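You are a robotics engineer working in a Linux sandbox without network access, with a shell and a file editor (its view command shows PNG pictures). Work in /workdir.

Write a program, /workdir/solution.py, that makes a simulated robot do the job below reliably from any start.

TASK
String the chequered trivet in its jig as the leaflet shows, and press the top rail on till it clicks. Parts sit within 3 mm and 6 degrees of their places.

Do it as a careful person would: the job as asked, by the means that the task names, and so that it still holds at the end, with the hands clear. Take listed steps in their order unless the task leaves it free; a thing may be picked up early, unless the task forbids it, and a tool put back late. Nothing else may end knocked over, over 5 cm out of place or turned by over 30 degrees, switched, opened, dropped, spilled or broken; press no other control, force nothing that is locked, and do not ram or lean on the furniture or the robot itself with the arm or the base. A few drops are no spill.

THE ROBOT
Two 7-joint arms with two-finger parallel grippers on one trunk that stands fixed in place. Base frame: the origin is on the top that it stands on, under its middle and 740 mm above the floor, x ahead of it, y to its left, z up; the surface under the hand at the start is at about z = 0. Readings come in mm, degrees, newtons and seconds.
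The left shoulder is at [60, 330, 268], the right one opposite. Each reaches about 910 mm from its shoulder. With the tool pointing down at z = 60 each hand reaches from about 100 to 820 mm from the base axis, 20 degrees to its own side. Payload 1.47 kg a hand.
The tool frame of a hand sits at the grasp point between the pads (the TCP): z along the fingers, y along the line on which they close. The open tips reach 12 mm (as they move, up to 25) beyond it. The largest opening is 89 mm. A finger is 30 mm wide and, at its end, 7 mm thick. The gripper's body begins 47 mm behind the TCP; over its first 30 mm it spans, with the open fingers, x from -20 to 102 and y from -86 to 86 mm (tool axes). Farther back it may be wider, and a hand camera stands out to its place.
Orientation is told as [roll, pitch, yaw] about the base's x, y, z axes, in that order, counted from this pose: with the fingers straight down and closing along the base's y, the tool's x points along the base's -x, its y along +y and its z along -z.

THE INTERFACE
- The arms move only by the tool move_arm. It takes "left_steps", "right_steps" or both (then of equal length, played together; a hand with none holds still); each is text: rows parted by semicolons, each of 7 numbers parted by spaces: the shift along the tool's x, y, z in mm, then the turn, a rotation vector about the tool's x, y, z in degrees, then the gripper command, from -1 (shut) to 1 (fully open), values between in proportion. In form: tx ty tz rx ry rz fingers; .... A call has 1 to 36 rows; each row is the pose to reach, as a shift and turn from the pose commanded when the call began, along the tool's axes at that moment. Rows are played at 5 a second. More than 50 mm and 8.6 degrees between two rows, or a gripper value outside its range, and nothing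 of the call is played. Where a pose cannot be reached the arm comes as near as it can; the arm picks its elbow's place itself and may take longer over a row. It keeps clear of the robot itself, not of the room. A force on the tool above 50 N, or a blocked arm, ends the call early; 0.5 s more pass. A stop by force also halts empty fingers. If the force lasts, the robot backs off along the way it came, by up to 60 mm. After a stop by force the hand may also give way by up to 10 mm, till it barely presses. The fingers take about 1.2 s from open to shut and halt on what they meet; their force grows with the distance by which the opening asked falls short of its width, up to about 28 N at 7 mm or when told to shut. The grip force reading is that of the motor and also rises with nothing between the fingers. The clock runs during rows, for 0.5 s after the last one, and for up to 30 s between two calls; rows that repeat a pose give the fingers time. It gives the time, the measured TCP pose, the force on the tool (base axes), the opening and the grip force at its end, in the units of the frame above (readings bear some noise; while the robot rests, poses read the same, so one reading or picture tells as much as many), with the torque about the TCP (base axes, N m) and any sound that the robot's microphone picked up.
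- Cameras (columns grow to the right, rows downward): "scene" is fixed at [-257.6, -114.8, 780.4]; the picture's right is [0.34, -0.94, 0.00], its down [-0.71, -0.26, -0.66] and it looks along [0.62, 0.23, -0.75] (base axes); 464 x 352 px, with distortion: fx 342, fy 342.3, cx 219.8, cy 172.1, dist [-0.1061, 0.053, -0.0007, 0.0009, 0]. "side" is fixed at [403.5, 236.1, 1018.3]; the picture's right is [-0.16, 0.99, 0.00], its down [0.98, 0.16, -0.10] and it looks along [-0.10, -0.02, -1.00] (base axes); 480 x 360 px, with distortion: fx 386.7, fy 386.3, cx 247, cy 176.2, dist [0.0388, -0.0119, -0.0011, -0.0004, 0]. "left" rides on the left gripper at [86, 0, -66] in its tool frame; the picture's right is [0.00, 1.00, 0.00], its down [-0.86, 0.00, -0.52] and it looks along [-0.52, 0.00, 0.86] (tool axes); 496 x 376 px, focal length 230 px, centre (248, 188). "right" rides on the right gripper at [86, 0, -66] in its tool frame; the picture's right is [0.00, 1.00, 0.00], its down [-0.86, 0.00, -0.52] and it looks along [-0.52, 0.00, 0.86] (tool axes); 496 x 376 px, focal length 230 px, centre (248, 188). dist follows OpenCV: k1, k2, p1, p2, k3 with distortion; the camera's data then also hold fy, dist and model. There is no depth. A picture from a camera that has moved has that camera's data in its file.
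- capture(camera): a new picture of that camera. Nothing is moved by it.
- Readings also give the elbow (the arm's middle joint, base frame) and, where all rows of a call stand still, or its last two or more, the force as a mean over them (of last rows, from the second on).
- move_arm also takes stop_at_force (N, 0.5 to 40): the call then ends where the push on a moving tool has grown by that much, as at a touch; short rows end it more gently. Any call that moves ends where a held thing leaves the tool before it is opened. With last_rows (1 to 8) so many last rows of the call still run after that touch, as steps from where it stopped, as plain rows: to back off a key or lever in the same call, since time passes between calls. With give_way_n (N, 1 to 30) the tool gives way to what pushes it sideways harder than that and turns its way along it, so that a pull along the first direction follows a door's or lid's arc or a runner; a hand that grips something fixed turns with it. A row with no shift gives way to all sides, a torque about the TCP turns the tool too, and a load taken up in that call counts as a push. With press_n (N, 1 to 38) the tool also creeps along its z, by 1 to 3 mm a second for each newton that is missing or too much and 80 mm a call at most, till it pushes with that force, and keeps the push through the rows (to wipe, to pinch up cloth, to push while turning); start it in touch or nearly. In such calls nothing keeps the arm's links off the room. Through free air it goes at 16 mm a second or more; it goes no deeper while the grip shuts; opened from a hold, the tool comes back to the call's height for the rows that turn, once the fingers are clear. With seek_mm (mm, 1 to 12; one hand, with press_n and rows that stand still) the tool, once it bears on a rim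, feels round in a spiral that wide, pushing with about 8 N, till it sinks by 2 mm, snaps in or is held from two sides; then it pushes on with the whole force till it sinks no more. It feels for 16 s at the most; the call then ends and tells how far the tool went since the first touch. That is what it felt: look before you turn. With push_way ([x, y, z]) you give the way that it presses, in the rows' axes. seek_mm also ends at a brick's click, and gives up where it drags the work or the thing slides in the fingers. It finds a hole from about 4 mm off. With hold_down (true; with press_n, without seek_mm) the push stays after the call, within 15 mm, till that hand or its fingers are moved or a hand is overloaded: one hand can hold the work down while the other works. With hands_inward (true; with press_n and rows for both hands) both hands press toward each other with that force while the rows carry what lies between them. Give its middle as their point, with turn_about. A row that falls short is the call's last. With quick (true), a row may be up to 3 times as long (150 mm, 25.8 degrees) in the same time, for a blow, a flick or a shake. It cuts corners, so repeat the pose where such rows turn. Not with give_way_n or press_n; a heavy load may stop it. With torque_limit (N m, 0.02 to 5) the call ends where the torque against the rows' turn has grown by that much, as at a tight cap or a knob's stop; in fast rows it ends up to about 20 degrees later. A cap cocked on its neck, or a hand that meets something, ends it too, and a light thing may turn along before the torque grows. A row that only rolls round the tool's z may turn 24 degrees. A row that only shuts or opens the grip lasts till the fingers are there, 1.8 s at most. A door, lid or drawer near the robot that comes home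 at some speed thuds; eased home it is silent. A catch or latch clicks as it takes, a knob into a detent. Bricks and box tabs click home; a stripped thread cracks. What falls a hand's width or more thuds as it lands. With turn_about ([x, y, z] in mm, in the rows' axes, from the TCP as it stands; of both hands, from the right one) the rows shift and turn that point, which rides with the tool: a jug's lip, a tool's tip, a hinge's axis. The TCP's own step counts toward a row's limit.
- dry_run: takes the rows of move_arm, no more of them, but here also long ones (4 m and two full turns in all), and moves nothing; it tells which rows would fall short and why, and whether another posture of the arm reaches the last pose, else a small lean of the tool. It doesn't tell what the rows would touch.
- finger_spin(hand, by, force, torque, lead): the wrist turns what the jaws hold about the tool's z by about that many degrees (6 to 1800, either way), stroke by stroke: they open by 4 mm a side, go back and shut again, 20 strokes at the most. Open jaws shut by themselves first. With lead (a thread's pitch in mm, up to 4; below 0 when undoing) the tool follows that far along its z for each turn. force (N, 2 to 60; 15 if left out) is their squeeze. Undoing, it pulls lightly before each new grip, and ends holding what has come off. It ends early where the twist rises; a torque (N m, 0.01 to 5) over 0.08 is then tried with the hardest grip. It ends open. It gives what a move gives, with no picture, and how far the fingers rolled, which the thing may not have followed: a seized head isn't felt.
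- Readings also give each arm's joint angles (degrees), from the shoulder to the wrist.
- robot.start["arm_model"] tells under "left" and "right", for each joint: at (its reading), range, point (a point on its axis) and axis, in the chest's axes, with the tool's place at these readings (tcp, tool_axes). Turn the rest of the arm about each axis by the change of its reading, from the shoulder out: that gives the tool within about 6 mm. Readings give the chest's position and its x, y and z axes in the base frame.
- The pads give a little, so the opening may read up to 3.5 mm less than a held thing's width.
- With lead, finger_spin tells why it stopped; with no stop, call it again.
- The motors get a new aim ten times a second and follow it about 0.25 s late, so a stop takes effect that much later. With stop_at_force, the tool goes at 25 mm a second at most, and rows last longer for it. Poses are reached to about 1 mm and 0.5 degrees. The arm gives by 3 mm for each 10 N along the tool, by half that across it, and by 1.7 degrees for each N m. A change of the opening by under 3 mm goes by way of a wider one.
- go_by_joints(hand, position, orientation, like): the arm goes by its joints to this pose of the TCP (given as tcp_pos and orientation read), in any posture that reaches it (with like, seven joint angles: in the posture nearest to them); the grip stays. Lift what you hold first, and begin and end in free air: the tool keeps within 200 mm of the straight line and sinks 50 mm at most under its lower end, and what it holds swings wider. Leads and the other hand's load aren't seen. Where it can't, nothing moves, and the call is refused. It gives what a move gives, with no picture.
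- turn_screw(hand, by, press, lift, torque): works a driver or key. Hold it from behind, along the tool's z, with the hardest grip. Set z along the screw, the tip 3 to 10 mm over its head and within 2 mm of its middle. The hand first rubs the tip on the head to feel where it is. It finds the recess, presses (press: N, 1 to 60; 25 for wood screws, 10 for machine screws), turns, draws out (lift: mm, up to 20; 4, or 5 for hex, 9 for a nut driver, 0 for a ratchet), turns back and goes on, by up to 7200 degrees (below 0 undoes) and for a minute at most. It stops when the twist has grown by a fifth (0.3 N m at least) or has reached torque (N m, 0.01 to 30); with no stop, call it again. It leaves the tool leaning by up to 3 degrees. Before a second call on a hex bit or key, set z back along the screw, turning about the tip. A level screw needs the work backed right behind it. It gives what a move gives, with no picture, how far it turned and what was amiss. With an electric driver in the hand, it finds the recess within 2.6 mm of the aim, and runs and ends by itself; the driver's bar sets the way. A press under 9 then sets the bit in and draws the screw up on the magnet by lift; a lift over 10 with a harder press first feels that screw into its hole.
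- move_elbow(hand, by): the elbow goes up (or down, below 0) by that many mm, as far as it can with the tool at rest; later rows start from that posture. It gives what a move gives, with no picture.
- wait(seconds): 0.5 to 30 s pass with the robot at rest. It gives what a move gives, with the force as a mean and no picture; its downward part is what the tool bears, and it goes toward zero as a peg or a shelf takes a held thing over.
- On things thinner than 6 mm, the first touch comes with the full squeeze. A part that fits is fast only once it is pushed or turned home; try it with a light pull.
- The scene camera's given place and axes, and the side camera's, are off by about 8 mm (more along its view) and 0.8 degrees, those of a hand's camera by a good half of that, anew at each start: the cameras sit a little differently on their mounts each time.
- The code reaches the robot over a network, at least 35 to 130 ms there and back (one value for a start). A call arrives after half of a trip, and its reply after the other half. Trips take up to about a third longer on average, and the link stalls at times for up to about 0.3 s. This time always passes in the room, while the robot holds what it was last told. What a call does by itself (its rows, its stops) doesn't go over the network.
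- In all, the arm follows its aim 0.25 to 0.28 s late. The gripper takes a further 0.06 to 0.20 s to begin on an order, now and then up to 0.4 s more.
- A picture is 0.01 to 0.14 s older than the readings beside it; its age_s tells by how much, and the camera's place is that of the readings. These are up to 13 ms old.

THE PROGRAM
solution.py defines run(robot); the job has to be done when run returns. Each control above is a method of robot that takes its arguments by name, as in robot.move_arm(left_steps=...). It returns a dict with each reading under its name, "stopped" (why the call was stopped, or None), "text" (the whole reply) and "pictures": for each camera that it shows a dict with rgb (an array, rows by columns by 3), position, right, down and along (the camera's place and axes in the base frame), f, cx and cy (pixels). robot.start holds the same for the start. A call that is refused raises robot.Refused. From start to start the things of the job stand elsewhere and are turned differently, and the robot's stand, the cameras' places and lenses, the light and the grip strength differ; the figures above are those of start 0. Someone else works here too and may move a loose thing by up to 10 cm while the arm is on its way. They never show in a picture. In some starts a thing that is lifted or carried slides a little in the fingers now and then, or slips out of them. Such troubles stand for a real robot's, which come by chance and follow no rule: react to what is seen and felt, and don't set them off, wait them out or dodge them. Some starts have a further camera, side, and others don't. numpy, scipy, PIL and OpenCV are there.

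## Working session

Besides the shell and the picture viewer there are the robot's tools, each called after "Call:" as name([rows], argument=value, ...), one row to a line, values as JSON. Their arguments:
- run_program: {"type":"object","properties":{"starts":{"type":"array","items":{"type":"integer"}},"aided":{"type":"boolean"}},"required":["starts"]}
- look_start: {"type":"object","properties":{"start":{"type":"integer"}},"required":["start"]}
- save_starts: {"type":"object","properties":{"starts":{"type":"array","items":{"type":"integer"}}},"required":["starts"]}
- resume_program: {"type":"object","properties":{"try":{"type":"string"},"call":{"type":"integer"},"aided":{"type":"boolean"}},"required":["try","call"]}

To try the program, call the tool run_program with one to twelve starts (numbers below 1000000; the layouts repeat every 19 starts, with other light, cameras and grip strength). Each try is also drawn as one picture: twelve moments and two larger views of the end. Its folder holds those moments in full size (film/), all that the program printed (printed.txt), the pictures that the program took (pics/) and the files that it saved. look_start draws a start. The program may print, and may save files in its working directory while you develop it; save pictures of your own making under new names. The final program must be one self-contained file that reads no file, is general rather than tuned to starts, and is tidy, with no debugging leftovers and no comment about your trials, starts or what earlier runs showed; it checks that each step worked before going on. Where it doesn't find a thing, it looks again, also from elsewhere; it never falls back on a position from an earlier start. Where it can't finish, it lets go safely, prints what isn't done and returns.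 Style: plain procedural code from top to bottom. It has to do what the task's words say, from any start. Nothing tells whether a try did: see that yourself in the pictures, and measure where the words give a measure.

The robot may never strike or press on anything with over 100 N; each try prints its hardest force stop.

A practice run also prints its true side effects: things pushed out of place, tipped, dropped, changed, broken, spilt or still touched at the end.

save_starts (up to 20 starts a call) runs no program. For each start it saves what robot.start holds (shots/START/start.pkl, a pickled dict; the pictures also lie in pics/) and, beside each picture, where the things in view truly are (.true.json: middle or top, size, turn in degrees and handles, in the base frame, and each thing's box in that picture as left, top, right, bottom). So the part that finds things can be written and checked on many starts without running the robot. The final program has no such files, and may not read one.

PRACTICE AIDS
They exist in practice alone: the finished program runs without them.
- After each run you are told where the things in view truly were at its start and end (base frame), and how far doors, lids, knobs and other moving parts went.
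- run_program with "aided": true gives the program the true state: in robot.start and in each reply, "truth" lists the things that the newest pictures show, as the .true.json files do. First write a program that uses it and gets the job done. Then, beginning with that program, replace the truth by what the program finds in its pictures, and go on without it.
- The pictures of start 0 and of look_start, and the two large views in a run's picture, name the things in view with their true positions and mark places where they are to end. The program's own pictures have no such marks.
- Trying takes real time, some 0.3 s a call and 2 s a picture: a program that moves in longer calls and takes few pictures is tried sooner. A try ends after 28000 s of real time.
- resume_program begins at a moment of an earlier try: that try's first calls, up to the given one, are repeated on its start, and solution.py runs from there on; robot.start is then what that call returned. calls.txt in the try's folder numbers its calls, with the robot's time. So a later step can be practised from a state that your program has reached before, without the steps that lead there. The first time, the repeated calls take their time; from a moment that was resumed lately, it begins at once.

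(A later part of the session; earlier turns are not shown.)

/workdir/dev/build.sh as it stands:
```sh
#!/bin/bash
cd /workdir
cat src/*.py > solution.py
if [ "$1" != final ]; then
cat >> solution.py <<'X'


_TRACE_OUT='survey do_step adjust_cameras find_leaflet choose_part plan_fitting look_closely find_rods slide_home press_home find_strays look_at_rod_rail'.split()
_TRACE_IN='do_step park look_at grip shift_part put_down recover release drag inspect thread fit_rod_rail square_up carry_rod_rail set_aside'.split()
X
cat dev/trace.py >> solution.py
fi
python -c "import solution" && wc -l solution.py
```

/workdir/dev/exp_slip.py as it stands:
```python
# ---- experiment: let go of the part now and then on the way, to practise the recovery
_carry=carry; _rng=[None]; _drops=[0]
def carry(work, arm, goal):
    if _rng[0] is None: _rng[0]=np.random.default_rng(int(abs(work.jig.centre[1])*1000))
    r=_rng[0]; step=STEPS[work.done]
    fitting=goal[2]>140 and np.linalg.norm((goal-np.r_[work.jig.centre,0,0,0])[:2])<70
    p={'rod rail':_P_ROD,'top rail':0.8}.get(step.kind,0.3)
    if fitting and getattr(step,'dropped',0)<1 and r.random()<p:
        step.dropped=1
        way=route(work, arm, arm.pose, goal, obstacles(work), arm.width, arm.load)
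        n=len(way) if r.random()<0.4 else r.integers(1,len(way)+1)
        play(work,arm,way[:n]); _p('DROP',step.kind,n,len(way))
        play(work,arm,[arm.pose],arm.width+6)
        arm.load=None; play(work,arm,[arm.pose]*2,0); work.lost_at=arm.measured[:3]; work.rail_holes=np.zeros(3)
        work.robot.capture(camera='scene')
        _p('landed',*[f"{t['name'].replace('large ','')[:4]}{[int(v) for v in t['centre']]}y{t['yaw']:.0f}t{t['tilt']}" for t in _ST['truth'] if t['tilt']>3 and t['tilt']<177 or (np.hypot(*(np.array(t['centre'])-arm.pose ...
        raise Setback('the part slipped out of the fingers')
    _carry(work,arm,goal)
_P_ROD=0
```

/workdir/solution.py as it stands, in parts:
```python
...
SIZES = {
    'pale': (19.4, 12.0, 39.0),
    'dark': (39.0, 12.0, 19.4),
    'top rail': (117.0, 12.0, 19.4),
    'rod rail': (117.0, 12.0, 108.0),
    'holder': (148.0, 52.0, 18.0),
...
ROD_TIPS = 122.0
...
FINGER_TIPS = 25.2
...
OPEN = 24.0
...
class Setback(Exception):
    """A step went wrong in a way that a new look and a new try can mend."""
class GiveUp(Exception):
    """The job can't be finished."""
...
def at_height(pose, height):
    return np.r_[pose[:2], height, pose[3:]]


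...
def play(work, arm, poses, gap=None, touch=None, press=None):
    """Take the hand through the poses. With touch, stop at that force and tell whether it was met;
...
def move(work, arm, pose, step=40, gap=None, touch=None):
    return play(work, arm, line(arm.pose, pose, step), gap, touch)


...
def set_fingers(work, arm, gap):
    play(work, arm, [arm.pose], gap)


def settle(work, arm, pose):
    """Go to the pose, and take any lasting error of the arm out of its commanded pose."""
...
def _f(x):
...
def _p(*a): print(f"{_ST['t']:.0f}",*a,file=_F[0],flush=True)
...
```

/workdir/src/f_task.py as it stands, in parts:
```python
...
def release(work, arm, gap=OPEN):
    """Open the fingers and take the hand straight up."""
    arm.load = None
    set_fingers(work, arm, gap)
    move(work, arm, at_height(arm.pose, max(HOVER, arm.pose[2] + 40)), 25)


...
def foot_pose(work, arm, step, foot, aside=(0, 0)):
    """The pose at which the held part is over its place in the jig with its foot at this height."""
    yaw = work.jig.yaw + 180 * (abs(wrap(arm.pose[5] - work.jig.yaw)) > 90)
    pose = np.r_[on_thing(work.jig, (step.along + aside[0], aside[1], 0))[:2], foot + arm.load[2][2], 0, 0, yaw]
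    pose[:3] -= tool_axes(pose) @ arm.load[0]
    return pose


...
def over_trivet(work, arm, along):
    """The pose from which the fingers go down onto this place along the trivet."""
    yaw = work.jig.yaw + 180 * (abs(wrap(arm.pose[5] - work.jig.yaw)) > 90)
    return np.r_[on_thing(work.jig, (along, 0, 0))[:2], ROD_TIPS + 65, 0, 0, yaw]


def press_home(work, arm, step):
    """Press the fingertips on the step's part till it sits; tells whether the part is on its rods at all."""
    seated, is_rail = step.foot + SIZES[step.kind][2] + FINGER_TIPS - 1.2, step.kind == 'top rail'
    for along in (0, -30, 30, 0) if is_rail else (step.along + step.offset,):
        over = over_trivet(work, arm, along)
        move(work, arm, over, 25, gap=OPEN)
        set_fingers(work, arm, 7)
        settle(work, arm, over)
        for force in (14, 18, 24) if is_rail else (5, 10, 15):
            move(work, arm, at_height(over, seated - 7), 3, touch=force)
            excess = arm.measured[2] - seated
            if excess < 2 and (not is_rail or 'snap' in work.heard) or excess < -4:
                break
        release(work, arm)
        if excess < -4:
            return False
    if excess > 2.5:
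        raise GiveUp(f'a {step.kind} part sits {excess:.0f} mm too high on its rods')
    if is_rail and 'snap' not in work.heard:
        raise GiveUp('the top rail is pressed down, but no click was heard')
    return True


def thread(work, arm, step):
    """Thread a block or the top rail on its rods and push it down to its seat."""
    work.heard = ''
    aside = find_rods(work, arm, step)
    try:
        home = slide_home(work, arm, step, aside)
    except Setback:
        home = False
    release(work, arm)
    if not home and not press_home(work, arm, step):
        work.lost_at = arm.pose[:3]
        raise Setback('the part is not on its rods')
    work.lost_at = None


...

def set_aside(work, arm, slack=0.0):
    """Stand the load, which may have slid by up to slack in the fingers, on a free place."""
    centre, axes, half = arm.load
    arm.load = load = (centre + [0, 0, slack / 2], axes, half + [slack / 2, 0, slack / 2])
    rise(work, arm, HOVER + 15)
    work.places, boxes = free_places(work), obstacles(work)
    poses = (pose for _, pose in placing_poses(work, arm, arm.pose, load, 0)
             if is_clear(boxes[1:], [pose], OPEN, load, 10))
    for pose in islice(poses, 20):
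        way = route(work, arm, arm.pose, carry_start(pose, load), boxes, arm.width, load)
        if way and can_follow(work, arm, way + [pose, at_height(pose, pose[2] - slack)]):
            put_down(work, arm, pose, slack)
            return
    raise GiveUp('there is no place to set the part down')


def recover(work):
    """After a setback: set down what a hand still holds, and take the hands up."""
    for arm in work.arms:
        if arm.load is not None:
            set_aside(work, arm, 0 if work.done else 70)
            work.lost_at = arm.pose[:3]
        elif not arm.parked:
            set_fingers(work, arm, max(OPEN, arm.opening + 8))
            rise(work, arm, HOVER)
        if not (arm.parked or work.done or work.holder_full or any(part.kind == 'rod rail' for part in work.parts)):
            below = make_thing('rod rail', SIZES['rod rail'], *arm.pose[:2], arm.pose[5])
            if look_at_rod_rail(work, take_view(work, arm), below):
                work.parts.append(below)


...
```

```bash
cd /workdir && cp -r src bak/src_026; awk '/>> fit_rod_rail/{n++} n==1' runs/026_start193/out.txt | grep -v ' dry ' | cut -c1-150 | sed 's/ J \[[^]]*\]//' | awk 'NR<=6||/gap 1[34]/||/!!/' | head -20; awk '/>> fit_rod_rail/{n++} n==1' runs/026_start193/out.txt | grep -o 'F \[[^]]*\]' | tr -d 'F[],' | awk '{m=sqrt($1*$1+$2*$2+$3*$3); if(m>M)M=m} END{print "max",M}'
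sed -i 's/_carry=carry; /_carry=carry_way; /; s/^def carry(/def carry_way(/; s/^    _carry(work,arm,goal)/    return _carry(work,arm,goal)/' dev/exp_slip.py; dev/build.sh && cat dev/exp_slip.py >> solution.py && python -c "import solution"
```

```text
125 >> fit_rod_rail left <rod rail 0.0 14.0>
126   #77 mv l 1 [329.7, 89.6, 114.4] [-0.2, 0.0, 89.6] F [-0.4, -0.2, -0.4] gap 3.0   
128   #78 mv l 33 [330.0, 89.4, 113.5] [-0.2, 0.0, 89.6] F [-1.1, -0.5, 0.8] gap 3.0 3.5 TOUCH 
130   #79 mv l 10 [330.5, 89.0, 113.5] [-0.1, 0.1, 90.1] F [-1.0, 1.1, 5.4] gap 3.0 P3.5  
131   #80 mv l 1 [330.5, 89.0, 113.5] [-0.1, 0.1, 90.1] F [-0.1, 1.5, 5.5] gap 3.0   
133   #81 mv l 10 [330.1, 89.3, 113.5] [-0.1, 0.0, 90.1] F [-0.3, -0.2, 2.9] gap 3.0 P3.5  
165   #100 mv l 1 [332.8, 89.2, 111.8] [-0.2, 0.1, 90.1] F [0.6, -0.2, 0.3] gap 14.0   
169   #101 mv l 29 [333.2, 89.1, 91.7] [-0.1, 0.1, 90.1] F [-0.9, 0.3, 0.5] gap 14.0 5 TOUCH 
170   #102 mv l 1 [332.7, 89.6, 101.8] [-0.2, 0.1, 90.1] F [0.0, -0.3, -0.1] gap 14.0   
175   #105 mv l 1 [333.6, 89.1, 101.9] [-0.1, 0.1, 90.1] F [-0.6, 0.1, 1.1] gap 14.0   
177   #106 mv l 21 [333.0, 89.2, 92.0] [-0.1, 0.1, 90.1] F [0.3, 0.2, 0.8] gap 14.0 5 TOUCH 
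178   #107 mv l 1 [333.2, 88.6, 101.5] [-0.1, 0.1, 90.1] F [-1.2, -0.5, 0.2] gap 14.0   
190   #114 mv l 1 [334.0, 87.9, 101.4] [-0.1, 0.1, 90.0] F [-0.2, 0.7, -0.2] gap 14.1   
192   #115 mv l 20 [333.3, 88.1, 91.8] [-0.1, 0.1, 90.1] F [-0.4, 1.1, 0.1] gap 14.1 5 TOUCH 
193   #116 mv l 1 [332.7, 88.8, 101.4] [-0.1, 0.1, 90.0] F [-0.1, 0.5, -0.6] gap 14.1   
197 !! fit_rod_rail Setback('the rod rail does not go into the slot')
max 8.07217
1478 solution.py
```

Call:
run_program(starts=[23,24,25,29,27,28], aided=true)

```text
start 23: the program ran to its end; ended at 575 s after 380 calls; force stops 0; side effects: none; picture: runs/027_start23/film.png
truly, at the start (base frame, mm): rod rail middle [329.0, 171.0, 72.0], turned -112.0 degrees; large pale block middle [119.0, -76.0, 19.0], turned -114.0 degrees; large dark block middle [379.0, -259.0, 10.0], turned -65.0 degrees; large pale block middle [394.0, -74.0, 19.0], turned -38.0 degrees; large dark block middle [215.0, -97.0, 10.0], turned -153.0 degrees; large pale block middle [215.0, 75.0, 19.0], turned -162.0 degrees; large dark block middle [318.0, -244.0, 10.0], turned -175.0 degrees; large pale block middle [242.0, 150.0, 19.0], turned -103.0 degrees; large dark block middle [486.0, -323.0, 10.0], turned -42.0 degrees; large pale block middle [355.0, -71.0, 19.0], turned -164.0 degrees; large dark block middle [362.0, -342.0, 10.0], turned -84.0 degrees; large pale block middle [276.0, 313.0, 19.0], turned 67.0 degrees; large dark block middle [405.0, 9.0, 10.0], turned -17.0 degrees; top rail middle [328.0, -443.0, 10.0], turned -79.0 degrees; trivet leaflet middle [572.0, -22.0, 133.0], turned -91.0 degrees; rail holder middle [329.0, 171.0, 13.0], turned -112.0 degrees
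truly, at the end (base frame, mm): rod rail middle [280.0, -60.0, 68.0], turned -90.0 degrees; large pale block middle [280.0, -10.0, 52.0], turned -90.0 degrees; large dark block middle [281.0, -98.0, 81.0], turned -90.0 degrees; large pale block middle [281.0, -89.0, 52.0], turned 90.0 degrees; large dark block middle [280.0, -59.0, 43.0], turned -90.0 degrees; large pale block middle [280.0, -30.0, 52.0], turned -90.0 degrees; large dark block middle [281.0, -99.0, 100.0], turned -90.0 degrees; large pale block middle [280.0, -69.0, 91.0], turned -90.0 degrees; large dark block middle [280.0, -21.0, 100.0], turned 90.0 degrees; large pale block middle [281.0, -108.0, 52.0], turned -90.0 degrees; large dark block middle [280.0, -21.0, 81.0], turned -90.0 degrees; large pale block middle [280.0, -50.0, 91.0], turned 90.0 degrees; large dark block middle [280.0, -59.0, 62.0], turned -90.0 degrees; top rail middle [280.0, -60.0, 120.0], turned 90.0 degrees; axle middle [410.0, -835.0, 69.0], turned -90.0 degrees; axle middle [410.0, -880.0, 69.0], turned -90.0 degrees
Trying again, as the part slipped out of the fingers.
Trying again, as the part slipped out of the fingers.
Trying again, as the part slipped out of the fingers.
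The trivet is strung and the top rail has clicked.

start 24: the program ran to its end; ended at 776 s after 532 calls; force stops 0; side effects: none; picture: runs/027_start24/film.png
truly, at the start (base frame, mm): rod rail middle [452.0, 157.0, 72.0], turned -87.0 degrees; large pale block middle [366.0, 131.0, 19.0], turned 32.0 degrees; large dark block middle [441.0, -361.0, 10.0], turned 6.0 degrees; large pale block middle [314.0, 216.0, 19.0], turned -16.0 degrees; large dark block middle [401.0, -43.0, 10.0], turned 73.0 degrees; large pale block middle [480.0, -45.0, 19.0], turned -73.0 degrees; large dark block middle [419.0, -125.0, 10.0], turned -12.0 degrees; large pale block middle [211.0, -173.0, 19.0], turned 79.0 degrees; large dark block middle [270.0, -288.0, 10.0], turned 5.0 degrees; large pale block middle [467.0, -2.0, 19.0], turned -50.0 degrees; large dark block middle [147.0, -144.0, 10.0], turned -173.0 degrees; large pale block middle [334.0, 289.0, 19.0], turned -157.0 degrees; large dark block middle [212.0, -51.0, 10.0], turned -179.0 degrees; top rail middle [388.0, -317.0, 10.0], turned -176.0 degrees; rail holder middle [452.0, 157.0, 13.0], turned -87.0 degrees; trivet leaflet middle [622.0, -39.0, 133.0], turned -90.0 degrees
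truly, at the end (base frame, mm): rod rail middle [330.0, -60.0, 68.0], turned -90.0 degrees; large pale block middle [330.0, -12.0, 52.0], turned 90.0 degrees; large dark block middle [331.0, -21.0, 100.0], turned 90.0 degrees; large pale block middle [331.0, -31.0, 52.0], turned -90.0 degrees; large dark block middle [331.0, -60.0, 43.0], turned 90.0 degrees; large pale block middle [331.0, -50.0, 91.0], turned 90.0 degrees; large dark block middle [331.0, -60.0, 62.0], turned -90.0 degrees; large pale block middle [330.0, -89.0, 52.0], turned 90.0 degrees; large dark block middle [331.0, -21.0, 81.0], turned 90.0 degrees; large pale block middle [330.0, -108.0, 52.0], turned -90.0 degrees; large dark block middle [330.0, -98.0, 100.0], turned -90.0 degrees; large pale block middle [331.0, -69.0, 91.0], turned 90.0 degrees; large dark block middle [330.0, -98.0, 81.0], turned -90.0 degrees; top rail middle [330.0, -60.0, 120.0], turned -90.0 degrees; axle middle [460.0, -835.0, 69.0], turned -90.0 degrees; ribbed roller middle [350.0, -845.0, 25.0], turned -90.0 degrees
Trying again, as the part slipped out of the fingers.
Trying again, as the part slipped out of the fingers.
Trying again, as the part slipped out of the fingers.
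Trying again, as the part slipped out of the fingers.
The trivet is strung and the top rail has clicked.

start 25: the program ran to its end; ended at 945 s after 707 calls; force stops 0; side effects: none; picture: runs/027_start25/film.png
truly, at the start (base frame, mm): rod rail middle [386.0, 269.0, 72.0], turned -108.0 degrees; large pale block middle [474.0, 395.0, 19.0], turned -38.0 degrees; large dark block middle [416.0, 71.0, 10.0], turned -39.0 degrees; large pale block middle [248.0, 278.0, 19.0], turned 101.0 degrees; large dark block middle [463.0, 13.0, 10.0], turned 8.0 degrees; large pale block middle [241.0, 172.0, 19.0], turned -145.0 degrees; large dark block middle [280.0, -255.0, 10.0], turned 103.0 degrees; large pale block middle [199.0, 20.0, 19.0], turned 12.0 degrees; large dark block middle [248.0, 67.0, 10.0], turned -131.0 degrees; large pale block middle [208.0, 339.0, 19.0], turned -37.0 degrees; large dark block middle [339.0, -169.0, 10.0], turned 97.0 degrees; large pale block middle [426.0, 395.0, 19.0], turned -138.0 degrees; large dark block middle [470.0, -62.0, 10.0], turned 145.0 degrees; top rail middle [147.0, -190.0, 10.0], turned 8.0 degrees; rail holder middle [386.0, 269.0, 13.0], turned -108.0 degrees; trivet leaflet middle [607.0, 50.0, 133.0], turned -89.0 degrees
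truly, at the end (base frame, mm): rod rail middle [330.0, 40.0, 68.0], turned -90.0 degrees; large pale block middle [329.0, 49.0, 91.0], turned -90.0 degrees; large dark block middle [329.0, 1.0, 81.0], turned 90.0 degrees; large pale block middle [329.0, 11.0, 52.0], turned -90.0 degrees; large dark block middle [329.0, 41.0, 62.0], turned 90.0 degrees; large pale block middle [329.0, 30.0, 91.0], turned 90.0 degrees; large dark block middle [329.0, 79.0, 100.0], turned 90.0 degrees; large pale block middle [329.0, -8.0, 52.0], turned 90.0 degrees; large dark block middle [330.0, 40.0, 43.0], turned 90.0 degrees; large pale block middle [329.0, 89.0, 52.0], turned -90.0 degrees; large dark block middle [329.0, 79.0, 81.0], turned 90.0 degrees; large pale block middle [330.0, 70.0, 52.0], turned -90.0 degrees; large dark block middle [329.0, 1.0, 100.0], turned 90.0 degrees; top rail middle [330.0, 40.0, 120.0], turned 90.0 degrees; axle middle [460.0, -735.0, 69.0], turned -90.0 degrees; axle middle [460.0, -780.0, 69.0], turned -90.0 degrees
Trying again, as the part slipped out of the fingers.
Trying again, as the part is no longer where it was seen.
Trying again, as the part slipped out of the fingers.
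Trying again, as the part slipped out of the fingers.
Trying again, as the left hand did not get there: .
Trying again, as the part slipped out of the fingers.
Trying again, as the right hand did not get there: .
Trying again, as the part slipped out of the fingers.
The trivet is strung and the top rail has clicked.

start 29: the program ran to its end; ended at 743 s after 527 calls; force stops 0; side effects: none; picture: runs/027_start29/film.png
truly, at the start (base frame, mm): rod rail middle [435.0, 220.0, 72.0], turned -81.0 degrees; large pale block middle [433.0, 44.0, 19.0], turned -167.0 degrees; large dark block middle [478.0, -46.0, 10.0], turned 72.0 degrees; large pale block middle [257.0, 258.0, 19.0], turned -102.0 degrees; large dark block middle [159.0, -22.0, 10.0], turned 179.0 degrees; large pale block middle [434.0, 472.0, 19.0], turned 127.0 degrees; large dark block middle [170.0, -181.0, 10.0], turned 152.0 degrees; large pale block middle [411.0, 108.0, 19.0], turned -61.0 degrees; large dark block middle [197.0, 23.0, 10.0], turned 80.0 degrees; large pale block middle [192.0, 84.0, 19.0], turned -71.0 degrees; large dark block middle [259.0, -65.0, 10.0], turned -128.0 degrees; large pale block middle [236.0, 1.0, 19.0], turned -72.0 degrees; large dark block middle [337.0, -201.0, 10.0], turned -173.0 degrees; top rail middle [255.0, -318.0, 10.0], turned 144.0 degrees; trivet leaflet middle [606.0, 11.0, 133.0], turned -89.0 degrees; rail holder middle [435.0, 220.0, 13.0], turned -81.0 degrees
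truly, at the end (base frame, mm): rod rail middle [330.0, 40.0, 68.0], turned 90.0 degrees; large pale block middle [330.0, -9.0, 52.0], turned 90.0 degrees; large dark block middle [330.0, 1.0, 100.0], turned 90.0 degrees; large pale block middle [330.0, 69.0, 52.0], turned -90.0 degrees; large dark block middle [330.0, 79.0, 100.0], turned -90.0 degrees; large pale block middle [330.0, 30.0, 91.0], turned 90.0 degrees; large dark block middle [330.0, 79.0, 81.0], turned 90.0 degrees; large pale block middle [330.0, 90.0, 52.0], turned -90.0 degrees; large dark block middle [330.0, 40.0, 43.0], turned 90.0 degrees; large pale block middle [330.0, 49.0, 91.0], turned 90.0 degrees; large dark block middle [330.0, 40.0, 62.0], turned -90.0 degrees; large pale block middle [331.0, 11.0, 52.0], turned -90.0 degrees; large dark block middle [330.0, 1.0, 81.0], turned -90.0 degrees; top rail middle [330.0, 40.0, 120.0], turned -90.0 degrees; axle middle [460.0, -735.0, 69.0], turned -90.0 degrees; axle middle [460.0, -780.0, 69.0], turned -90.0 degrees
Trying again, as the part slipped out of the fingers.
Trying again, as the part slipped out of the fingers.
Trying again, as the part slipped out of the fingers.
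Trying again, as the part slipped out of the fingers.
Trying again, as the part slipped out of the fingers.
The trivet is strung and the top rail has clicked.

start 27: the program ran to its end; ended at 197 s after 122 calls; force stops 0; side effects: none; picture: runs/027_start27/film.png
truly, at the start (base frame, mm): rod rail middle [412.0, 165.0, 72.0], turned -89.0 degrees; large pale block middle [337.0, 132.0, 19.0], turned -34.0 degrees; large dark block middle [412.0, -174.0, 10.0], turned 116.0 degrees; large pale block middle [73.0, 148.0, 19.0], turned -67.0 degrees; large dark block middle [377.0, -324.0, 10.0], turned -17.0 degrees; large pale block middle [199.0, 169.0, 19.0], turned 107.0 degrees; large dark block middle [383.0, -51.0, 10.0], turned 64.0 degrees; large pale block middle [144.0, 91.0, 19.0], turned 88.0 degrees; large dark block middle [138.0, -1.0, 10.0], turned 121.0 degrees; large pale block middle [81.0, 201.0, 19.0], turned 61.0 degrees; large dark block middle [191.0, 44.0, 10.0], turned -60.0 degrees; large pale block middle [182.0, 264.0, 19.0], turned 78.0 degrees; large dark block middle [358.0, -180.0, 10.0], turned -55.0 degrees; top rail middle [162.0, -259.0, 10.0], turned 119.0 degrees; rail holder middle [412.0, 165.0, 13.0], turned -89.0 degrees; trivet leaflet middle [564.0, -42.0, 133.0], turned -90.0 degrees
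truly, at the end (base frame, mm): rod rail middle [280.0, -10.0, 68.0], turned -90.0 degrees; large pale block middle [280.0, -59.0, 52.0], turned -90.0 degrees; large dark block middle [412.0, -174.0, 10.0], turned 116.0 degrees; large pale block middle [73.0, 148.0, 19.0], turned -67.0 degrees; large dark block middle [377.0, -324.0, 10.0], turned -17.0 degrees; large pale block middle [199.0, 169.0, 19.0], turned 107.0 degrees; large dark block middle [383.0, -51.0, 10.0], turned 64.0 degrees; large pale block middle [280.0, -34.0, 130.0], turned 47.0 degrees; large dark block middle [138.0, -1.0, 10.0], turned 121.0 degrees; large pale block middle [81.0, 201.0, 19.0], turned 61.0 degrees; large dark block middle [191.0, 44.0, 10.0], turned -60.0 degrees; large pale block middle [182.0, 264.0, 19.0], turned 78.0 degrees; large dark block middle [358.0, -180.0, 10.0], turned -55.0 degrees; top rail middle [162.0, -259.0, 10.0], turned 119.0 degrees; axle middle [410.0, -785.0, 69.0], turned -90.0 degrees; axle middle [410.0, -830.0, 69.0], turned -90.0 degrees
Trying again, as the part slipped out of the fingers.
Not done: a pale part sits 78 mm too high on its rods. 2 of 14 parts are fitted.

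start 28: the program ran to its end; ended at 901 s after 719 calls; force stops 0; side effects: none; picture: runs/027_start28/film.png
truly, at the start (base frame, mm): rod rail middle [333.0, 140.0, 72.0], turned -106.0 degrees; large pale block middle [57.0, 60.0, 19.0], turned -58.0 degrees; large dark block middle [428.0, -123.0, 10.0], turned 12.0 degrees; large pale block middle [176.0, 58.0, 19.0], turned -14.0 degrees; large dark block middle [170.0, -267.0, 10.0], turned 172.0 degrees; large pale block middle [149.0, -34.0, 19.0], turned -19.0 degrees; large dark block middle [407.0, -25.0, 10.0], turned 101.0 degrees; large pale block middle [217.0, 210.0, 19.0], turned -66.0 degrees; large dark block middle [154.0, -189.0, 10.0], turned 164.0 degrees; large pale block middle [180.0, 18.0, 19.0], turned -59.0 degrees; large dark block middle [218.0, -378.0, 10.0], turned 49.0 degrees; large pale block middle [254.0, 145.0, 19.0], turned -72.0 degrees; large dark block middle [315.0, -434.0, 10.0], turned -145.0 degrees; top rail middle [373.0, -229.0, 10.0], turned 103.0 degrees; trivet leaflet middle [569.0, -60.0, 133.0], turned -90.0 degrees; rail holder middle [333.0, 140.0, 13.0], turned -106.0 degrees
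truly, at the end (base frame, mm): rod rail middle [280.0, -60.0, 68.0], turned -90.0 degrees; large pale block middle [280.0, -69.0, 91.0], turned -90.0 degrees; large dark block middle [280.0, -60.0, 62.0], turned -91.0 degrees; large pale block middle [280.0, -11.0, 52.0], turned -90.0 degrees; large dark block middle [280.0, -99.0, 81.0], turned 90.0 degrees; large pale block middle [280.0, -89.0, 52.0], turned 90.0 degrees; large dark block middle [280.0, -60.0, 43.0], turned 89.0 degrees; large pale block middle [279.0, -50.0, 91.0], turned 90.0 degrees; large dark block middle [280.0, -99.0, 100.0], turned 90.0 degrees; large pale block middle [280.0, -108.0, 52.0], turned -90.0 degrees; large dark block middle [280.0, -21.0, 81.0], turned 90.0 degrees; large pale block middle [279.0, -31.0, 52.0], turned -91.0 degrees; large dark block middle [279.0, -21.0, 100.0], turned -90.0 degrees; top rail middle [280.0, -60.0, 120.0], turned 90.0 degrees; axle middle [410.0, -835.0, 69.0], turned -90.0 degrees; axle middle [410.0, -880.0, 69.0], turned -90.0 degrees
Trying again, as the part slipped out of the fingers.
Trying again, as the part slipped out of the fingers.
Trying again, as the part slipped out of the fingers.
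Trying again, as the part is no longer where it was seen.
Trying again, as the part slipped out of the fingers.
Trying again, as the part slipped out of the fingers.
Trying again, as the part slipped out of the fingers.
The trivet is strung and the top rail has clicked.
```

```bash
cd /workdir && awk '/DROP/{n++} n>=1' runs/027_start27/out.txt | grep -v ' dry ' | cut -c1-190 | sed 's/ J \[[^]]*\]//' | head -24; python - <<'E'
import cv2
im=cv2.imread('/workdir/runs/027_start27/film.png'); print(im.shape)
cv2.imwrite('/workdir/v/m.png',im[400:])
E
grep -h -A3 'DROP' runs/027_start2*/out.txt runs/022_start*/out.txt | grep -c landed; grep -h 'landed' runs/027_start2*/out.txt runs/022_start*/out.txt | cut -c1-120 | grep -E ', (1[0-9][0-9]|[5-9][0-9])\]'
```

```text
173 DROP pale 7 7
174   #102 mv r 1 [278.9, -28.4, 184.0] [0.0, 0.1, -90.0] F [-1.0, -0.1, 0.4] gap 18.5   
176   #103 mv r 2 [278.9, -28.4, 184.0] [0.0, 0.1, -90.0] F [0.0, -1.2, -0.4] gap 0.0   
176   #104 capture {'camera': 'scene'}
176 landed pale[279, -32, 133]y78t24
176 >> recover
177   #105 mv r 1 [278.9, -28.4, 184.0] [0.0, 0.1, -90.0] F [0.0, 0.1, 0.2] gap 23.9   
178   #107 mv r 1 [278.9, -28.4, 184.0] [0.0, 0.1, -90.0] F [0.0, 0.1, 1.0] gap 23.9   
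179   #108 mv r 1 [279.2, -28.7, 187.7] [0.0, 0.1, -90.0] F [-0.2, 0.9, -0.4] gap 23.9   
180   #109 mv r 1 [279.2, -28.7, 187.6] [0.0, 0.1, -90.0] F [1.0, -0.5, -0.1] gap 8.2   
181   #110 mv r 1 [279.2, -28.7, 187.6] [0.0, 0.1, -90.0] F [-0.3, -0.1, 0.3] gap 8.2   
182   #111 mv r 1 [279.1, -30.1, 187.5] [0.0, 0.1, -90.0] F [0.1, -0.3, 0.0] gap 8.2   
184   #112 mv r 33 [279.8, -29.9, 176.6] [0.0, 0.1, -90.1] F [0.2, -0.2, 2.5] gap 8.2 5 TOUCH 
185   #113 mv r 30 [280.3, -29.9, 176.2] [0.1, 0.5, -90.0] F [0.9, 0.0, 1.8] gap 8.2 10 TOUCH 
187   #114 mv r 29 [282.1, -27.1, 174.9] [0.3, 0.1, -90.6] F [0.2, -1.2, 3.7] gap 3.9 15 TOUCH 
187 >> release right
189   #115 mv r 1 [282.4, -27.2, 175.4] [0.3, 0.1, -90.6] F [0.2, 0.3, 0.9] gap 23.9   
190   #116 mv r 2 [281.0, -27.1, 213.0] [0.3, 0.2, -90.6] F [-0.1, -0.3, -0.2] gap 23.9   
190 !! press_home GiveUp('a pale part sits 78 mm too high on its rods')
190 !! do_step GiveUp('a pale part sits 78 mm too high on its rods')
190 !! do_step GiveUp('a pale part sits 78 mm too high on its rods')
190 >> recover
191   #117 mv r 1 [281.1, -27.0, 213.1] [0.3, 0.2, -90.6] F [-0.9, 0.5, -0.1] gap 31.7   
192   #119 mv r 1 [281.1, -27.0, 213.0] [0.3, 0.2, -90.6] F [-0.1, 0.6, 0.3] gap 31.7   
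(1000, 1280, 3)
0
176 landed pale[279, -32, 133]y78t24
313 landed dark[280, -60, 79]y-90t5
```

View /workdir/v/m.png

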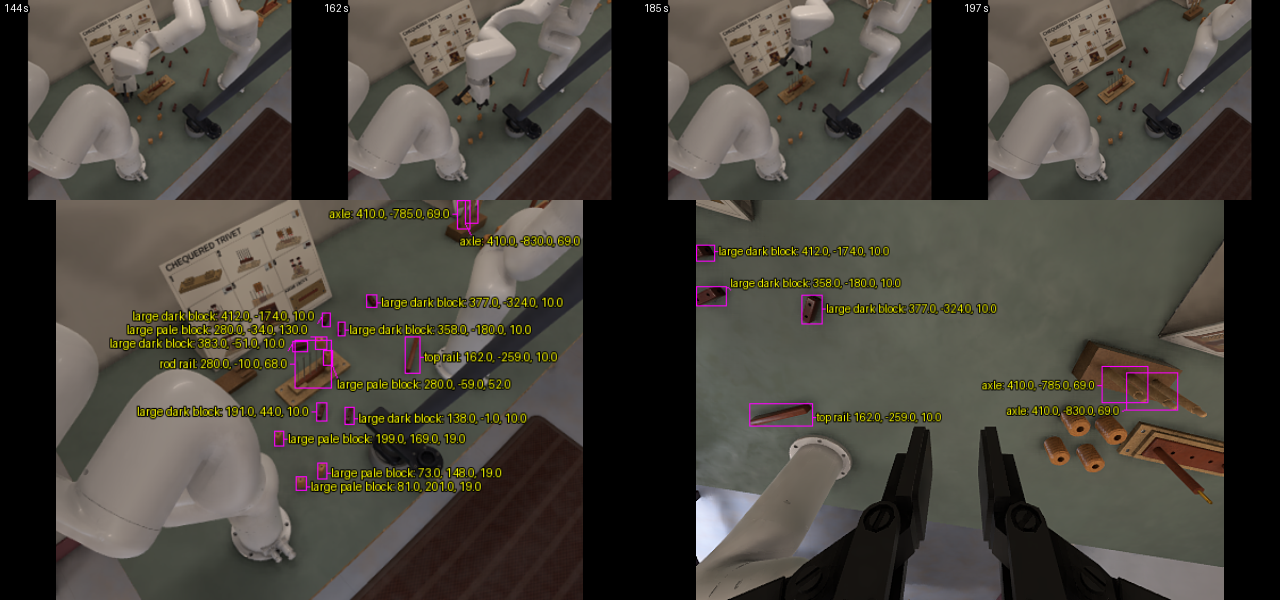

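```bash
cd /workdir && python - <<'E'
def sub(p,a,b):
    s=open(p).read(); assert s.count(a)==1,(p,a,s.count(a)); open(p,'w').write(s.replace(a,b))
F='src/f_task.py'
s=open(F).read()
old=s[s.index('def press_home('):s.index('def thread(')]
new='''def take_off(work, arm, step, over, top):
    """Pinch a part that is perched on the rod tips with its top at this height, so that it can be set aside."""
    release(work, arm)
    move(work, arm, over, gap=50)
    move(work, arm, at_height(over, top + 6), 5, touch=5)
    set_fingers(work, arm, 0)
    work.lost_at = arm.pose[:3]
    if arm.opening > 8:
        half = np.array(SIZES[step.kind]) / 2
        arm.width, arm.load = arm.opening, (np.array([0, 0, 6 + half[2]]), np.eye(3), half)
    raise Setback('the part is stuck on the rod tips')


def press_home(work, arm, step):
    """Press the fingertips on the step's part till it sits; tells whether the part is on its rods at all."""
    seat, is_rail = step.foot + SIZES[step.kind][2], step.kind == 'top rail'
    for along in (0, -30, 30, 0) if is_rail else (step.along + step.offset,):
        over = over_trivet(work, arm, along)
        move(work, arm, over, 25, gap=OPEN)
        set_fingers(work, arm, 7)
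        settle(work, arm, over)
        for force in (14, 18, 24) if is_rail else (5, 10, 15):
            move(work, arm, at_height(over, seat + FINGER_TIPS - 8), 3, touch=force)
            top = arm.measured[2] - FINGER_TIPS + 1.2
            if top > max(seat + 7, ROD_TIPS + 5):
                take_off(work, arm, step, over, top)
            if top < seat - 4 or (top < seat + 2 and (not is_rail or 'snap' in work.heard)):
                break
        release(work, arm)
        if top < seat - 4:
            return False
    if top > seat + 2.5:
        raise GiveUp(f'a {step.kind} part sits {top - seat:.0f} mm too high on its rods')
    if is_rail and 'snap' not in work.heard:
        raise GiveUp('the top rail is pressed down, but no click was heard')
    return True


'''
sub(F,old,new)
sub(F,"set_aside(work, arm, 0 if work.done else 70)","set_aside(work, arm, 20 if work.done else 70)")
sub(F,"def set_aside(work, arm, slack=0.0):","def set_aside(work, arm, slack):")
E
sed -i "s/carry_rod_rail set_aside'/carry_rod_rail set_aside take_off'/" dev/build.sh
cat > dev/exp_over.py <<'E'

# ---- experiment: let go of parts right over their rods, a little off, to practise the recovery
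_find=find_rods; _rng=[None]
def find_rods(work, arm, step):
    if _rng[0] is None: _rng[0]=np.random.default_rng(int(abs(work.jig.centre[1])*1000))
    r=_rng[0]
    if not getattr(step,'dropped',0) and r.random()<(0.9 if step.kind=='top rail' else 0.45):
        step.dropped=1
        aside=r.normal(0,2.0,2)
        move(work,arm,foot_pose(work,arm,step,ROD_TIPS+r.uniform(3,16),aside)); _p('DROP',step.kind,_f(aside))
        play(work,arm,[arm.pose],arm.width+4)
        arm.load=None; play(work,arm,[arm.pose],OPEN); work.lost_at=arm.measured[:3]; work.rail_holes=np.zeros(3)
        work.robot.capture(camera='scene')
        _p('landed',*[f"{t['name'].replace('large ','')[:4]}{[int(v) for v in t['centre']]}y{t['yaw']:.0f}t{t['tilt']}" for t in _ST['truth'] if t['tilt']>3 and t['tilt']<177 or (np.hypot(*(np.array(t['centre'])-arm.pose[:3])[:2])<60 and not 40<t['centre'][2]<102 )])
        raise Setback('the part slipped out of the fingers')
    return _find(work,arm,step)
E
dev/build.sh && cat dev/exp_over.py >> solution.py && python -c "import solution"; grep -E -B6 'did not get there' runs/027_start25/out.txt | cut -c1-200 | head -30
```

```text
1493 solution.py
572   #405 mv l 10 [479.5, 115.9, 30.4] [0.3, 50.1, 148.3] F [0.7, 0.0, 0.8] gap 27.9 J [50, 17, -23, 143, 166, 30, -165] 8  
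574   #406 mv l 1 [479.3, 115.8, 30.4] [0.3, 50.1, 148.3] F [-0.2, 0.7, -0.1] gap 22.1 J [50, 17, -22, 143, 166, 30, -165]   
575   #407 mv l 5 [479.7, 114.7, 92.0] [0.3, 50.0, 148.2] F [0.6, 1.1, -0.2] gap 22.1 J [55, 6, -27, 142, 164, 18, -165]   
575 >> put_down left [220.6 -3.2 32.2 0.0 -40.0 115.7]
578   #408 mv l 11 [348.0, 55.3, 240.1] [0.1, 4.3, 134.2] F [0.2, 0.3, -1.0] gap 22.1 J [164, -33, -96, 103, 144, -72, -148]   
579   #409 mv l 11 [320.9, 41.6, 239.6] [0.0, -5.5, 130.4] F [1.0, 0.9, 0.2] gap 22.1 J [176, -48, -91, 98, 135, -88, -139]   
579 !! put_down Setback('the left hand did not get there: ')
579 !! shift_part Setback('the left hand did not get there: ')
--
780 >> grip right <dark [280.1 -254.8 9.7] y103 h19 m0.92 d377 t1> [280.1 -254.8 28.0 0.0 0.0 283.3] 24.00 12
781   #567 mv r 1 [278.8, -255.5, 175.1] [-0.1, 0.0, -77.0] F [0.3, 0.1, -0.4] gap 24.0 J [-107, 70, 134, 161, -43, 84, -43]   
782   #568 mv r 4 [279.4, -255.3, 73.5] [-0.2, 0.0, -77.0] F [-0.3, -0.5, -0.5] gap 24.0 J [-97, 88, 105, 168, -74, 92, -32]   
783   #569 mv r 1 [280.5, -255.2, 74.9] [0.0, 0.0, -76.5] F [-0.3, 0.1, 0.4] gap 24.0 J [-97, 88, 106, 168, -74, 92, -32]   
783   #570 capture {'camera': 'right'}
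785   #571 mv r 10 [280.1, -254.5, 65.7] [-0.1, 0.0, -76.5] F [0.1, -0.5, 0.9] gap 24.0 J [-95, 97, 102, 168, -80, 99, -31] 8  
785 !! grip Setback('the right hand did not get there: ')
```

Call:
run_program(starts=[27,30,32,33,34], aided=true)

```text
start 27: the program ran to its end; ended at 1041 s after 745 calls; force stops 0; side effects: none; picture: runs/028_start27/film.png
truly, at the start (base frame, mm): rod rail middle [412.0, 165.0, 72.0], turned -89.0 degrees; large pale block middle [337.0, 132.0, 19.0], turned -34.0 degrees; large dark block middle [412.0, -174.0, 10.0], turned 116.0 degrees; large pale block middle [73.0, 148.0, 19.0], turned -67.0 degrees; large dark block middle [377.0, -324.0, 10.0], turned -17.0 degrees; large pale block middle [199.0, 169.0, 19.0], turned 107.0 degrees; large dark block middle [383.0, -51.0, 10.0], turned 64.0 degrees; large pale block middle [144.0, 91.0, 19.0], turned 88.0 degrees; large dark block middle [138.0, -1.0, 10.0], turned 121.0 degrees; large pale block middle [81.0, 201.0, 19.0], turned 61.0 degrees; large dark block middle [191.0, 44.0, 10.0], turned -60.0 degrees; large pale block middle [182.0, 264.0, 19.0], turned 78.0 degrees; large dark block middle [358.0, -180.0, 10.0], turned -55.0 degrees; top rail middle [162.0, -259.0, 10.0], turned 119.0 degrees; rail holder middle [412.0, 165.0, 13.0], turned -89.0 degrees; trivet leaflet middle [564.0, -42.0, 133.0], turned -90.0 degrees
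truly, at the end (base frame, mm): rod rail middle [280.0, -10.0, 68.0], turned -90.0 degrees; large pale block middle [279.0, -59.0, 52.0], turned -91.0 degrees; large dark block middle [280.0, -10.0, 62.0], turned 91.0 degrees; large pale block middle [279.0, 19.0, 52.0], turned 180.0 degrees; large dark block middle [280.0, 29.0, 81.0], turned 89.0 degrees; large pale block middle [280.0, 38.0, 52.0], turned 92.0 degrees; large dark block middle [280.0, -11.0, 43.0], turned 90.0 degrees; large pale block middle [280.0, -39.0, 52.0], turned 90.0 degrees; large dark block middle [280.0, -49.0, 81.0], turned 89.0 degrees; large pale block middle [279.0, -1.0, 91.0], turned 89.0 degrees; large dark block middle [280.0, 28.0, 100.0], turned -91.0 degrees; large pale block middle [280.0, -20.0, 91.0], turned -91.0 degrees; large dark block middle [280.0, -50.0, 100.0], turned 89.0 degrees; top rail middle [280.0, -10.0, 120.0], turned 89.0 degrees; axle middle [410.0, -785.0, 69.0], turned -90.0 degrees; axle middle [410.0, -830.0, 69.0], turned -90.0 degrees
Trying again, as the part slipped out of the fingers.
Trying again, as the part slipped out of the fingers.
Trying again, as the part slipped out of the fingers.
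Trying again, as the part slipped out of the fingers.
Trying again, as the right hand did not get there: .
Trying again, as the part slipped out of the fingers.
Trying again, as the left hand did not get there: .
Trying again, as the left hand did not get there: stopped in row 1 (left hand): the arm was blocked (arm near the robot's body); the commanded pose is now the measured one.
The trivet is strung and the top rail has clicked.

start 30: the program ran to its end; ended at 1313 s after 988 calls; force stops 0; side effects: none; picture: runs/028_start30/film.png
truly, at the start (base frame, mm): rod rail middle [434.0, 197.0, 72.0], turned -88.0 degrees; large pale block middle [316.0, 248.0, 19.0], turned 136.0 degrees; large dark block middle [338.0, -382.0, 10.0], turned -36.0 degrees; large pale block middle [221.0, 63.0, 19.0], turned 87.0 degrees; large dark block middle [223.0, -243.0, 10.0], turned -46.0 degrees; large pale block middle [170.0, 220.0, 19.0], turned 15.0 degrees; large dark block middle [265.0, -139.0, 10.0], turned -167.0 degrees; large pale block middle [210.0, -24.0, 19.0], turned -61.0 degrees; large dark block middle [373.0, -197.0, 10.0], turned -71.0 degrees; large pale block middle [371.0, 199.0, 19.0], turned 21.0 degrees; large dark block middle [476.0, -104.0, 10.0], turned 111.0 degrees; large pale block middle [268.0, 146.0, 19.0], turned -120.0 degrees; large dark block middle [315.0, -313.0, 10.0], turned 175.0 degrees; top rail middle [439.0, 47.0, 10.0], turned 57.0 degrees; rail holder middle [434.0, 197.0, 13.0], turned -88.0 degrees; trivet leaflet middle [619.0, -10.0, 133.0], turned -90.0 degrees
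truly, at the end (base frame, mm): rod rail middle [330.0, -10.0, 68.0], turned 90.0 degrees; large pale block middle [330.0, -19.0, 91.0], turned 90.0 degrees; large dark block middle [338.0, -382.0, 10.0], turned -36.0 degrees; large pale block middle [330.0, -39.0, 52.0], turned 89.0 degrees; large dark block middle [223.0, -243.0, 10.0], turned -46.0 degrees; large pale block middle [330.0, 20.0, 52.0], turned 90.0 degrees; large dark block middle [330.0, -10.0, 62.0], turned -90.0 degrees; large pale block middle [330.0, -58.0, 52.0], turned -91.0 degrees; large dark block middle [330.0, -9.0, 43.0], turned -90.0 degrees; large pale block middle [331.0, 39.0, 52.0], turned -90.0 degrees; large dark block middle [476.0, -104.0, 10.0], turned 111.0 degrees; large pale block middle [62.0, -32.0, 6.0], turned -139.0 degrees; large dark block middle [315.0, -313.0, 10.0], turned 175.0 degrees; top rail middle [439.0, 47.0, 10.0], turned 57.0 degrees; axle middle [460.0, -785.0, 69.0], turned -90.0 degrees; axle middle [460.0, -830.0, 69.0], turned -90.0 degrees
Trying again, as the rod rail has slid in the fingers.
Trying again, as the part slipped out of the fingers.
Trying again, as the part slipped out of the fingers.
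Trying again, as the part slipped out of the fingers.
Trying again, as the part slipped out of the fingers.
Trying again, as the part slipped out of the fingers.
Trying again, as the part slipped out of the fingers.
Not done: no pale part could be picked up. 8 of 14 parts are fitted.

start 32: the program ran to its end; ended at 657 s after 490 calls; force stops 0; side effects: none; picture: runs/028_start32/film.png
truly, at the start (base frame, mm): rod rail middle [419.0, 248.0, 72.0], turned -97.0 degrees; large pale block middle [417.0, 45.0, 19.0], turned -121.0 degrees; large dark block middle [291.0, -280.0, 10.0], turned 31.0 degrees; large pale block middle [268.0, 141.0, 19.0], turned 20.0 degrees; large dark block middle [432.0, -111.0, 10.0], turned 56.0 degrees; large pale block middle [432.0, 394.0, 19.0], turned -78.0 degrees; large dark block middle [340.0, -76.0, 10.0], turned -24.0 degrees; large pale block middle [222.0, 240.0, 19.0], turned -45.0 degrees; large dark block middle [376.0, -18.0, 10.0], turned -118.0 degrees; large pale block middle [199.0, 292.0, 19.0], turned -140.0 degrees; large dark block middle [331.0, -186.0, 10.0], turned 94.0 degrees; large pale block middle [162.0, 52.0, 19.0], turned -84.0 degrees; large dark block middle [507.0, -276.0, 10.0], turned 6.0 degrees; top rail middle [168.0, -221.0, 10.0], turned 44.0 degrees; rail holder middle [419.0, 248.0, 13.0], turned -97.0 degrees; trivet leaflet middle [569.0, -10.0, 133.0], turned -90.0 degrees
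truly, at the end (base frame, mm): rod rail middle [280.0, -10.0, 68.0], turned 90.0 degrees; large pale block middle [281.0, -39.0, 52.0], turned -90.0 degrees; large dark block middle [281.0, 29.0, 81.0], turned 90.0 degrees; large pale block middle [281.0, 39.0, 52.0], turned -90.0 degrees; large dark block middle [281.0, -50.0, 81.0], turned 90.0 degrees; large pale block middle [281.0, 0.0, 91.0], turned -90.0 degrees; large dark block middle [281.0, -10.0, 62.0], turned 92.0 degrees; large pale block middle [281.0, 20.0, 52.0], turned -91.0 degrees; large dark block middle [280.0, -10.0, 43.0], turned -90.0 degrees; large pale block middle [281.0, -20.0, 91.0], turned -90.0 degrees; large dark block middle [281.0, -49.0, 100.0], turned 90.0 degrees; large pale block middle [281.0, -59.0, 52.0], turned -90.0 degrees; large dark block middle [281.0, 28.0, 100.0], turned 90.0 degrees; top rail middle [280.0, -10.0, 120.0], turned 90.0 degrees; axle middle [410.0, -785.0, 69.0], turned -90.0 degrees; axle middle [410.0, -830.0, 69.0], turned -90.0 degrees
Trying again, as the part slipped out of the fingers.
Trying again, as the part slipped out of the fingers.
Trying again, as the part slipped out of the fingers.
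Trying again, as the part slipped out of the fingers.
Trying again, as the part slipped out of the fingers.
Trying again, as the part slipped out of the fingers.
The trivet is strung and the top rail has clicked.

start 33: the program ran to its end; ended at 598 s after 416 calls; force stops 0; side effects: none; picture: runs/028_start33/film.png
truly, at the start (base frame, mm): rod rail middle [357.0, 151.0, 72.0], turned -72.0 degrees; large pale block middle [180.0, -35.0, 19.0], turned -11.0 degrees; large dark block middle [127.0, 19.0, 10.0], turned 39.0 degrees; large pale block middle [244.0, -186.0, 19.0], turned -136.0 degrees; large dark block middle [344.0, -261.0, 10.0], turned -119.0 degrees; large pale block middle [248.0, 106.0, 19.0], turned 93.0 degrees; large dark block middle [425.0, -161.0, 10.0], turned -177.0 degrees; large pale block middle [488.0, 18.0, 19.0], turned 168.0 degrees; large dark block middle [494.0, -374.0, 10.0], turned 53.0 degrees; large pale block middle [134.0, 201.0, 19.0], turned -97.0 degrees; large dark block middle [486.0, -127.0, 10.0], turned -127.0 degrees; large pale block middle [459.0, 307.0, 19.0], turned 26.0 degrees; large dark block middle [410.0, -30.0, 10.0], turned 174.0 degrees; top rail middle [234.0, -371.0, 10.0], turned -155.0 degrees; trivet leaflet middle [619.0, -60.0, 133.0], turned -90.0 degrees; rail holder middle [357.0, 151.0, 13.0], turned -72.0 degrees
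truly, at the end (base frame, mm): rod rail middle [330.0, -60.0, 68.0], turned -90.0 degrees; large pale block middle [330.0, -109.0, 52.0], turned 90.0 degrees; large dark block middle [329.0, -21.0, 100.0], turned 90.0 degrees; large pale block middle [330.0, -90.0, 52.0], turned -90.0 degrees; large dark block middle [330.0, -100.0, 100.0], turned -90.0 degrees; large pale block middle [329.0, -11.0, 52.0], turned 89.0 degrees; large dark block middle [330.0, -61.0, 62.0], turned -89.0 degrees; large pale block middle [330.0, -71.0, 91.0], turned 90.0 degrees; large dark block middle [329.0, -22.0, 81.0], turned 90.0 degrees; large pale block middle [329.0, -32.0, 52.0], turned -90.0 degrees; large dark block middle [330.0, -100.0, 81.0], turned -90.0 degrees; large pale block middle [330.0, -51.0, 91.0], turned -90.0 degrees; large dark block middle [330.0, -61.0, 43.0], turned -89.0 degrees; top rail middle [330.0, -60.0, 120.0], turned -90.0 degrees; axle middle [460.0, -835.0, 69.0], turned -90.0 degrees; ribbed roller middle [350.0, -845.0, 25.0], turned -90.0 degrees
Trying again, as the part slipped out of the fingers.
Trying again, as the part slipped out of the fingers.
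Trying again, as the part slipped out of the fingers.
The trivet is strung and the top rail has clicked.

start 34: the program ran to its end; ended at 895 s after 682 calls; force stops 0; side effects: none; picture: runs/028_start34/film.png
truly, at the start (base frame, mm): rod rail middle [442.0, 185.0, 72.0], turned -82.0 degrees; large pale block middle [450.0, -4.0, 19.0], turned 76.0 degrees; large dark block middle [158.0, 36.0, 10.0], turned -128.0 degrees; large pale block middle [469.0, 55.0, 19.0], turned -75.0 degrees; large dark block middle [344.0, -419.0, 10.0], turned -169.0 degrees; large pale block middle [390.0, 346.0, 19.0], turned 36.0 degrees; large dark block middle [260.0, -225.0, 10.0], turned 92.0 degrees; large pale block middle [132.0, 124.0, 19.0], turned 48.0 degrees; large dark block middle [449.0, -316.0, 10.0], turned 158.0 degrees; large pale block middle [182.0, -121.0, 19.0], turned -8.0 degrees; large dark block middle [152.0, -428.0, 10.0], turned 36.0 degrees; large pale block middle [325.0, 218.0, 19.0], turned -34.0 degrees; large dark block middle [258.0, -29.0, 10.0], turned -68.0 degrees; top rail middle [311.0, -356.0, 10.0], turned -167.0 degrees; rail holder middle [442.0, 185.0, 13.0], turned -82.0 degrees; trivet leaflet middle [599.0, -10.0, 133.0], turned -88.0 degrees
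truly, at the end (base frame, mm): rod rail middle [330.0, -60.0, 68.0], turned -90.0 degrees; large pale block middle [329.0, -108.0, 52.0], turned 90.0 degrees; large dark block middle [329.0, -99.0, 81.0], turned -90.0 degrees; large pale block middle [330.0, -11.0, 52.0], turned -36.0 degrees; large dark block middle [330.0, -21.0, 81.0], turned -90.0 degrees; large pale block middle [330.0, -50.0, 91.0], turned -90.0 degrees; large dark block middle [330.0, -60.0, 62.0], turned -90.0 degrees; large pale block middle [330.0, -70.0, 91.0], turned 90.0 degrees; large dark block middle [329.0, -99.0, 100.0], turned -90.0 degrees; large pale block middle [329.0, -89.0, 52.0], turned 90.0 degrees; large dark block middle [330.0, -21.0, 100.0], turned -89.0 degrees; large pale block middle [330.0, -31.0, 52.0], turned -92.0 degrees; large dark block middle [329.0, -60.0, 43.0], turned -90.0 degrees; top rail middle [330.0, -60.0, 120.0], turned 90.0 degrees; axle middle [460.0, -835.0, 69.0], turned -90.0 degrees; ribbed roller middle [350.0, -845.0, 25.0], turned -90.0 degrees
Trying again, as the part slipped out of the fingers.
Trying again, as the part slipped out of the fingers.
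Trying again, as the part slipped out of the fingers.
Trying again, as the part slipped out of the fingers.
Trying again, as the part is no longer where it was seen.
Trying again, as the part slipped out of the fingers.
Trying again, as the part slipped out of the fingers.
The trivet is strung and the top rail has clicked.
```

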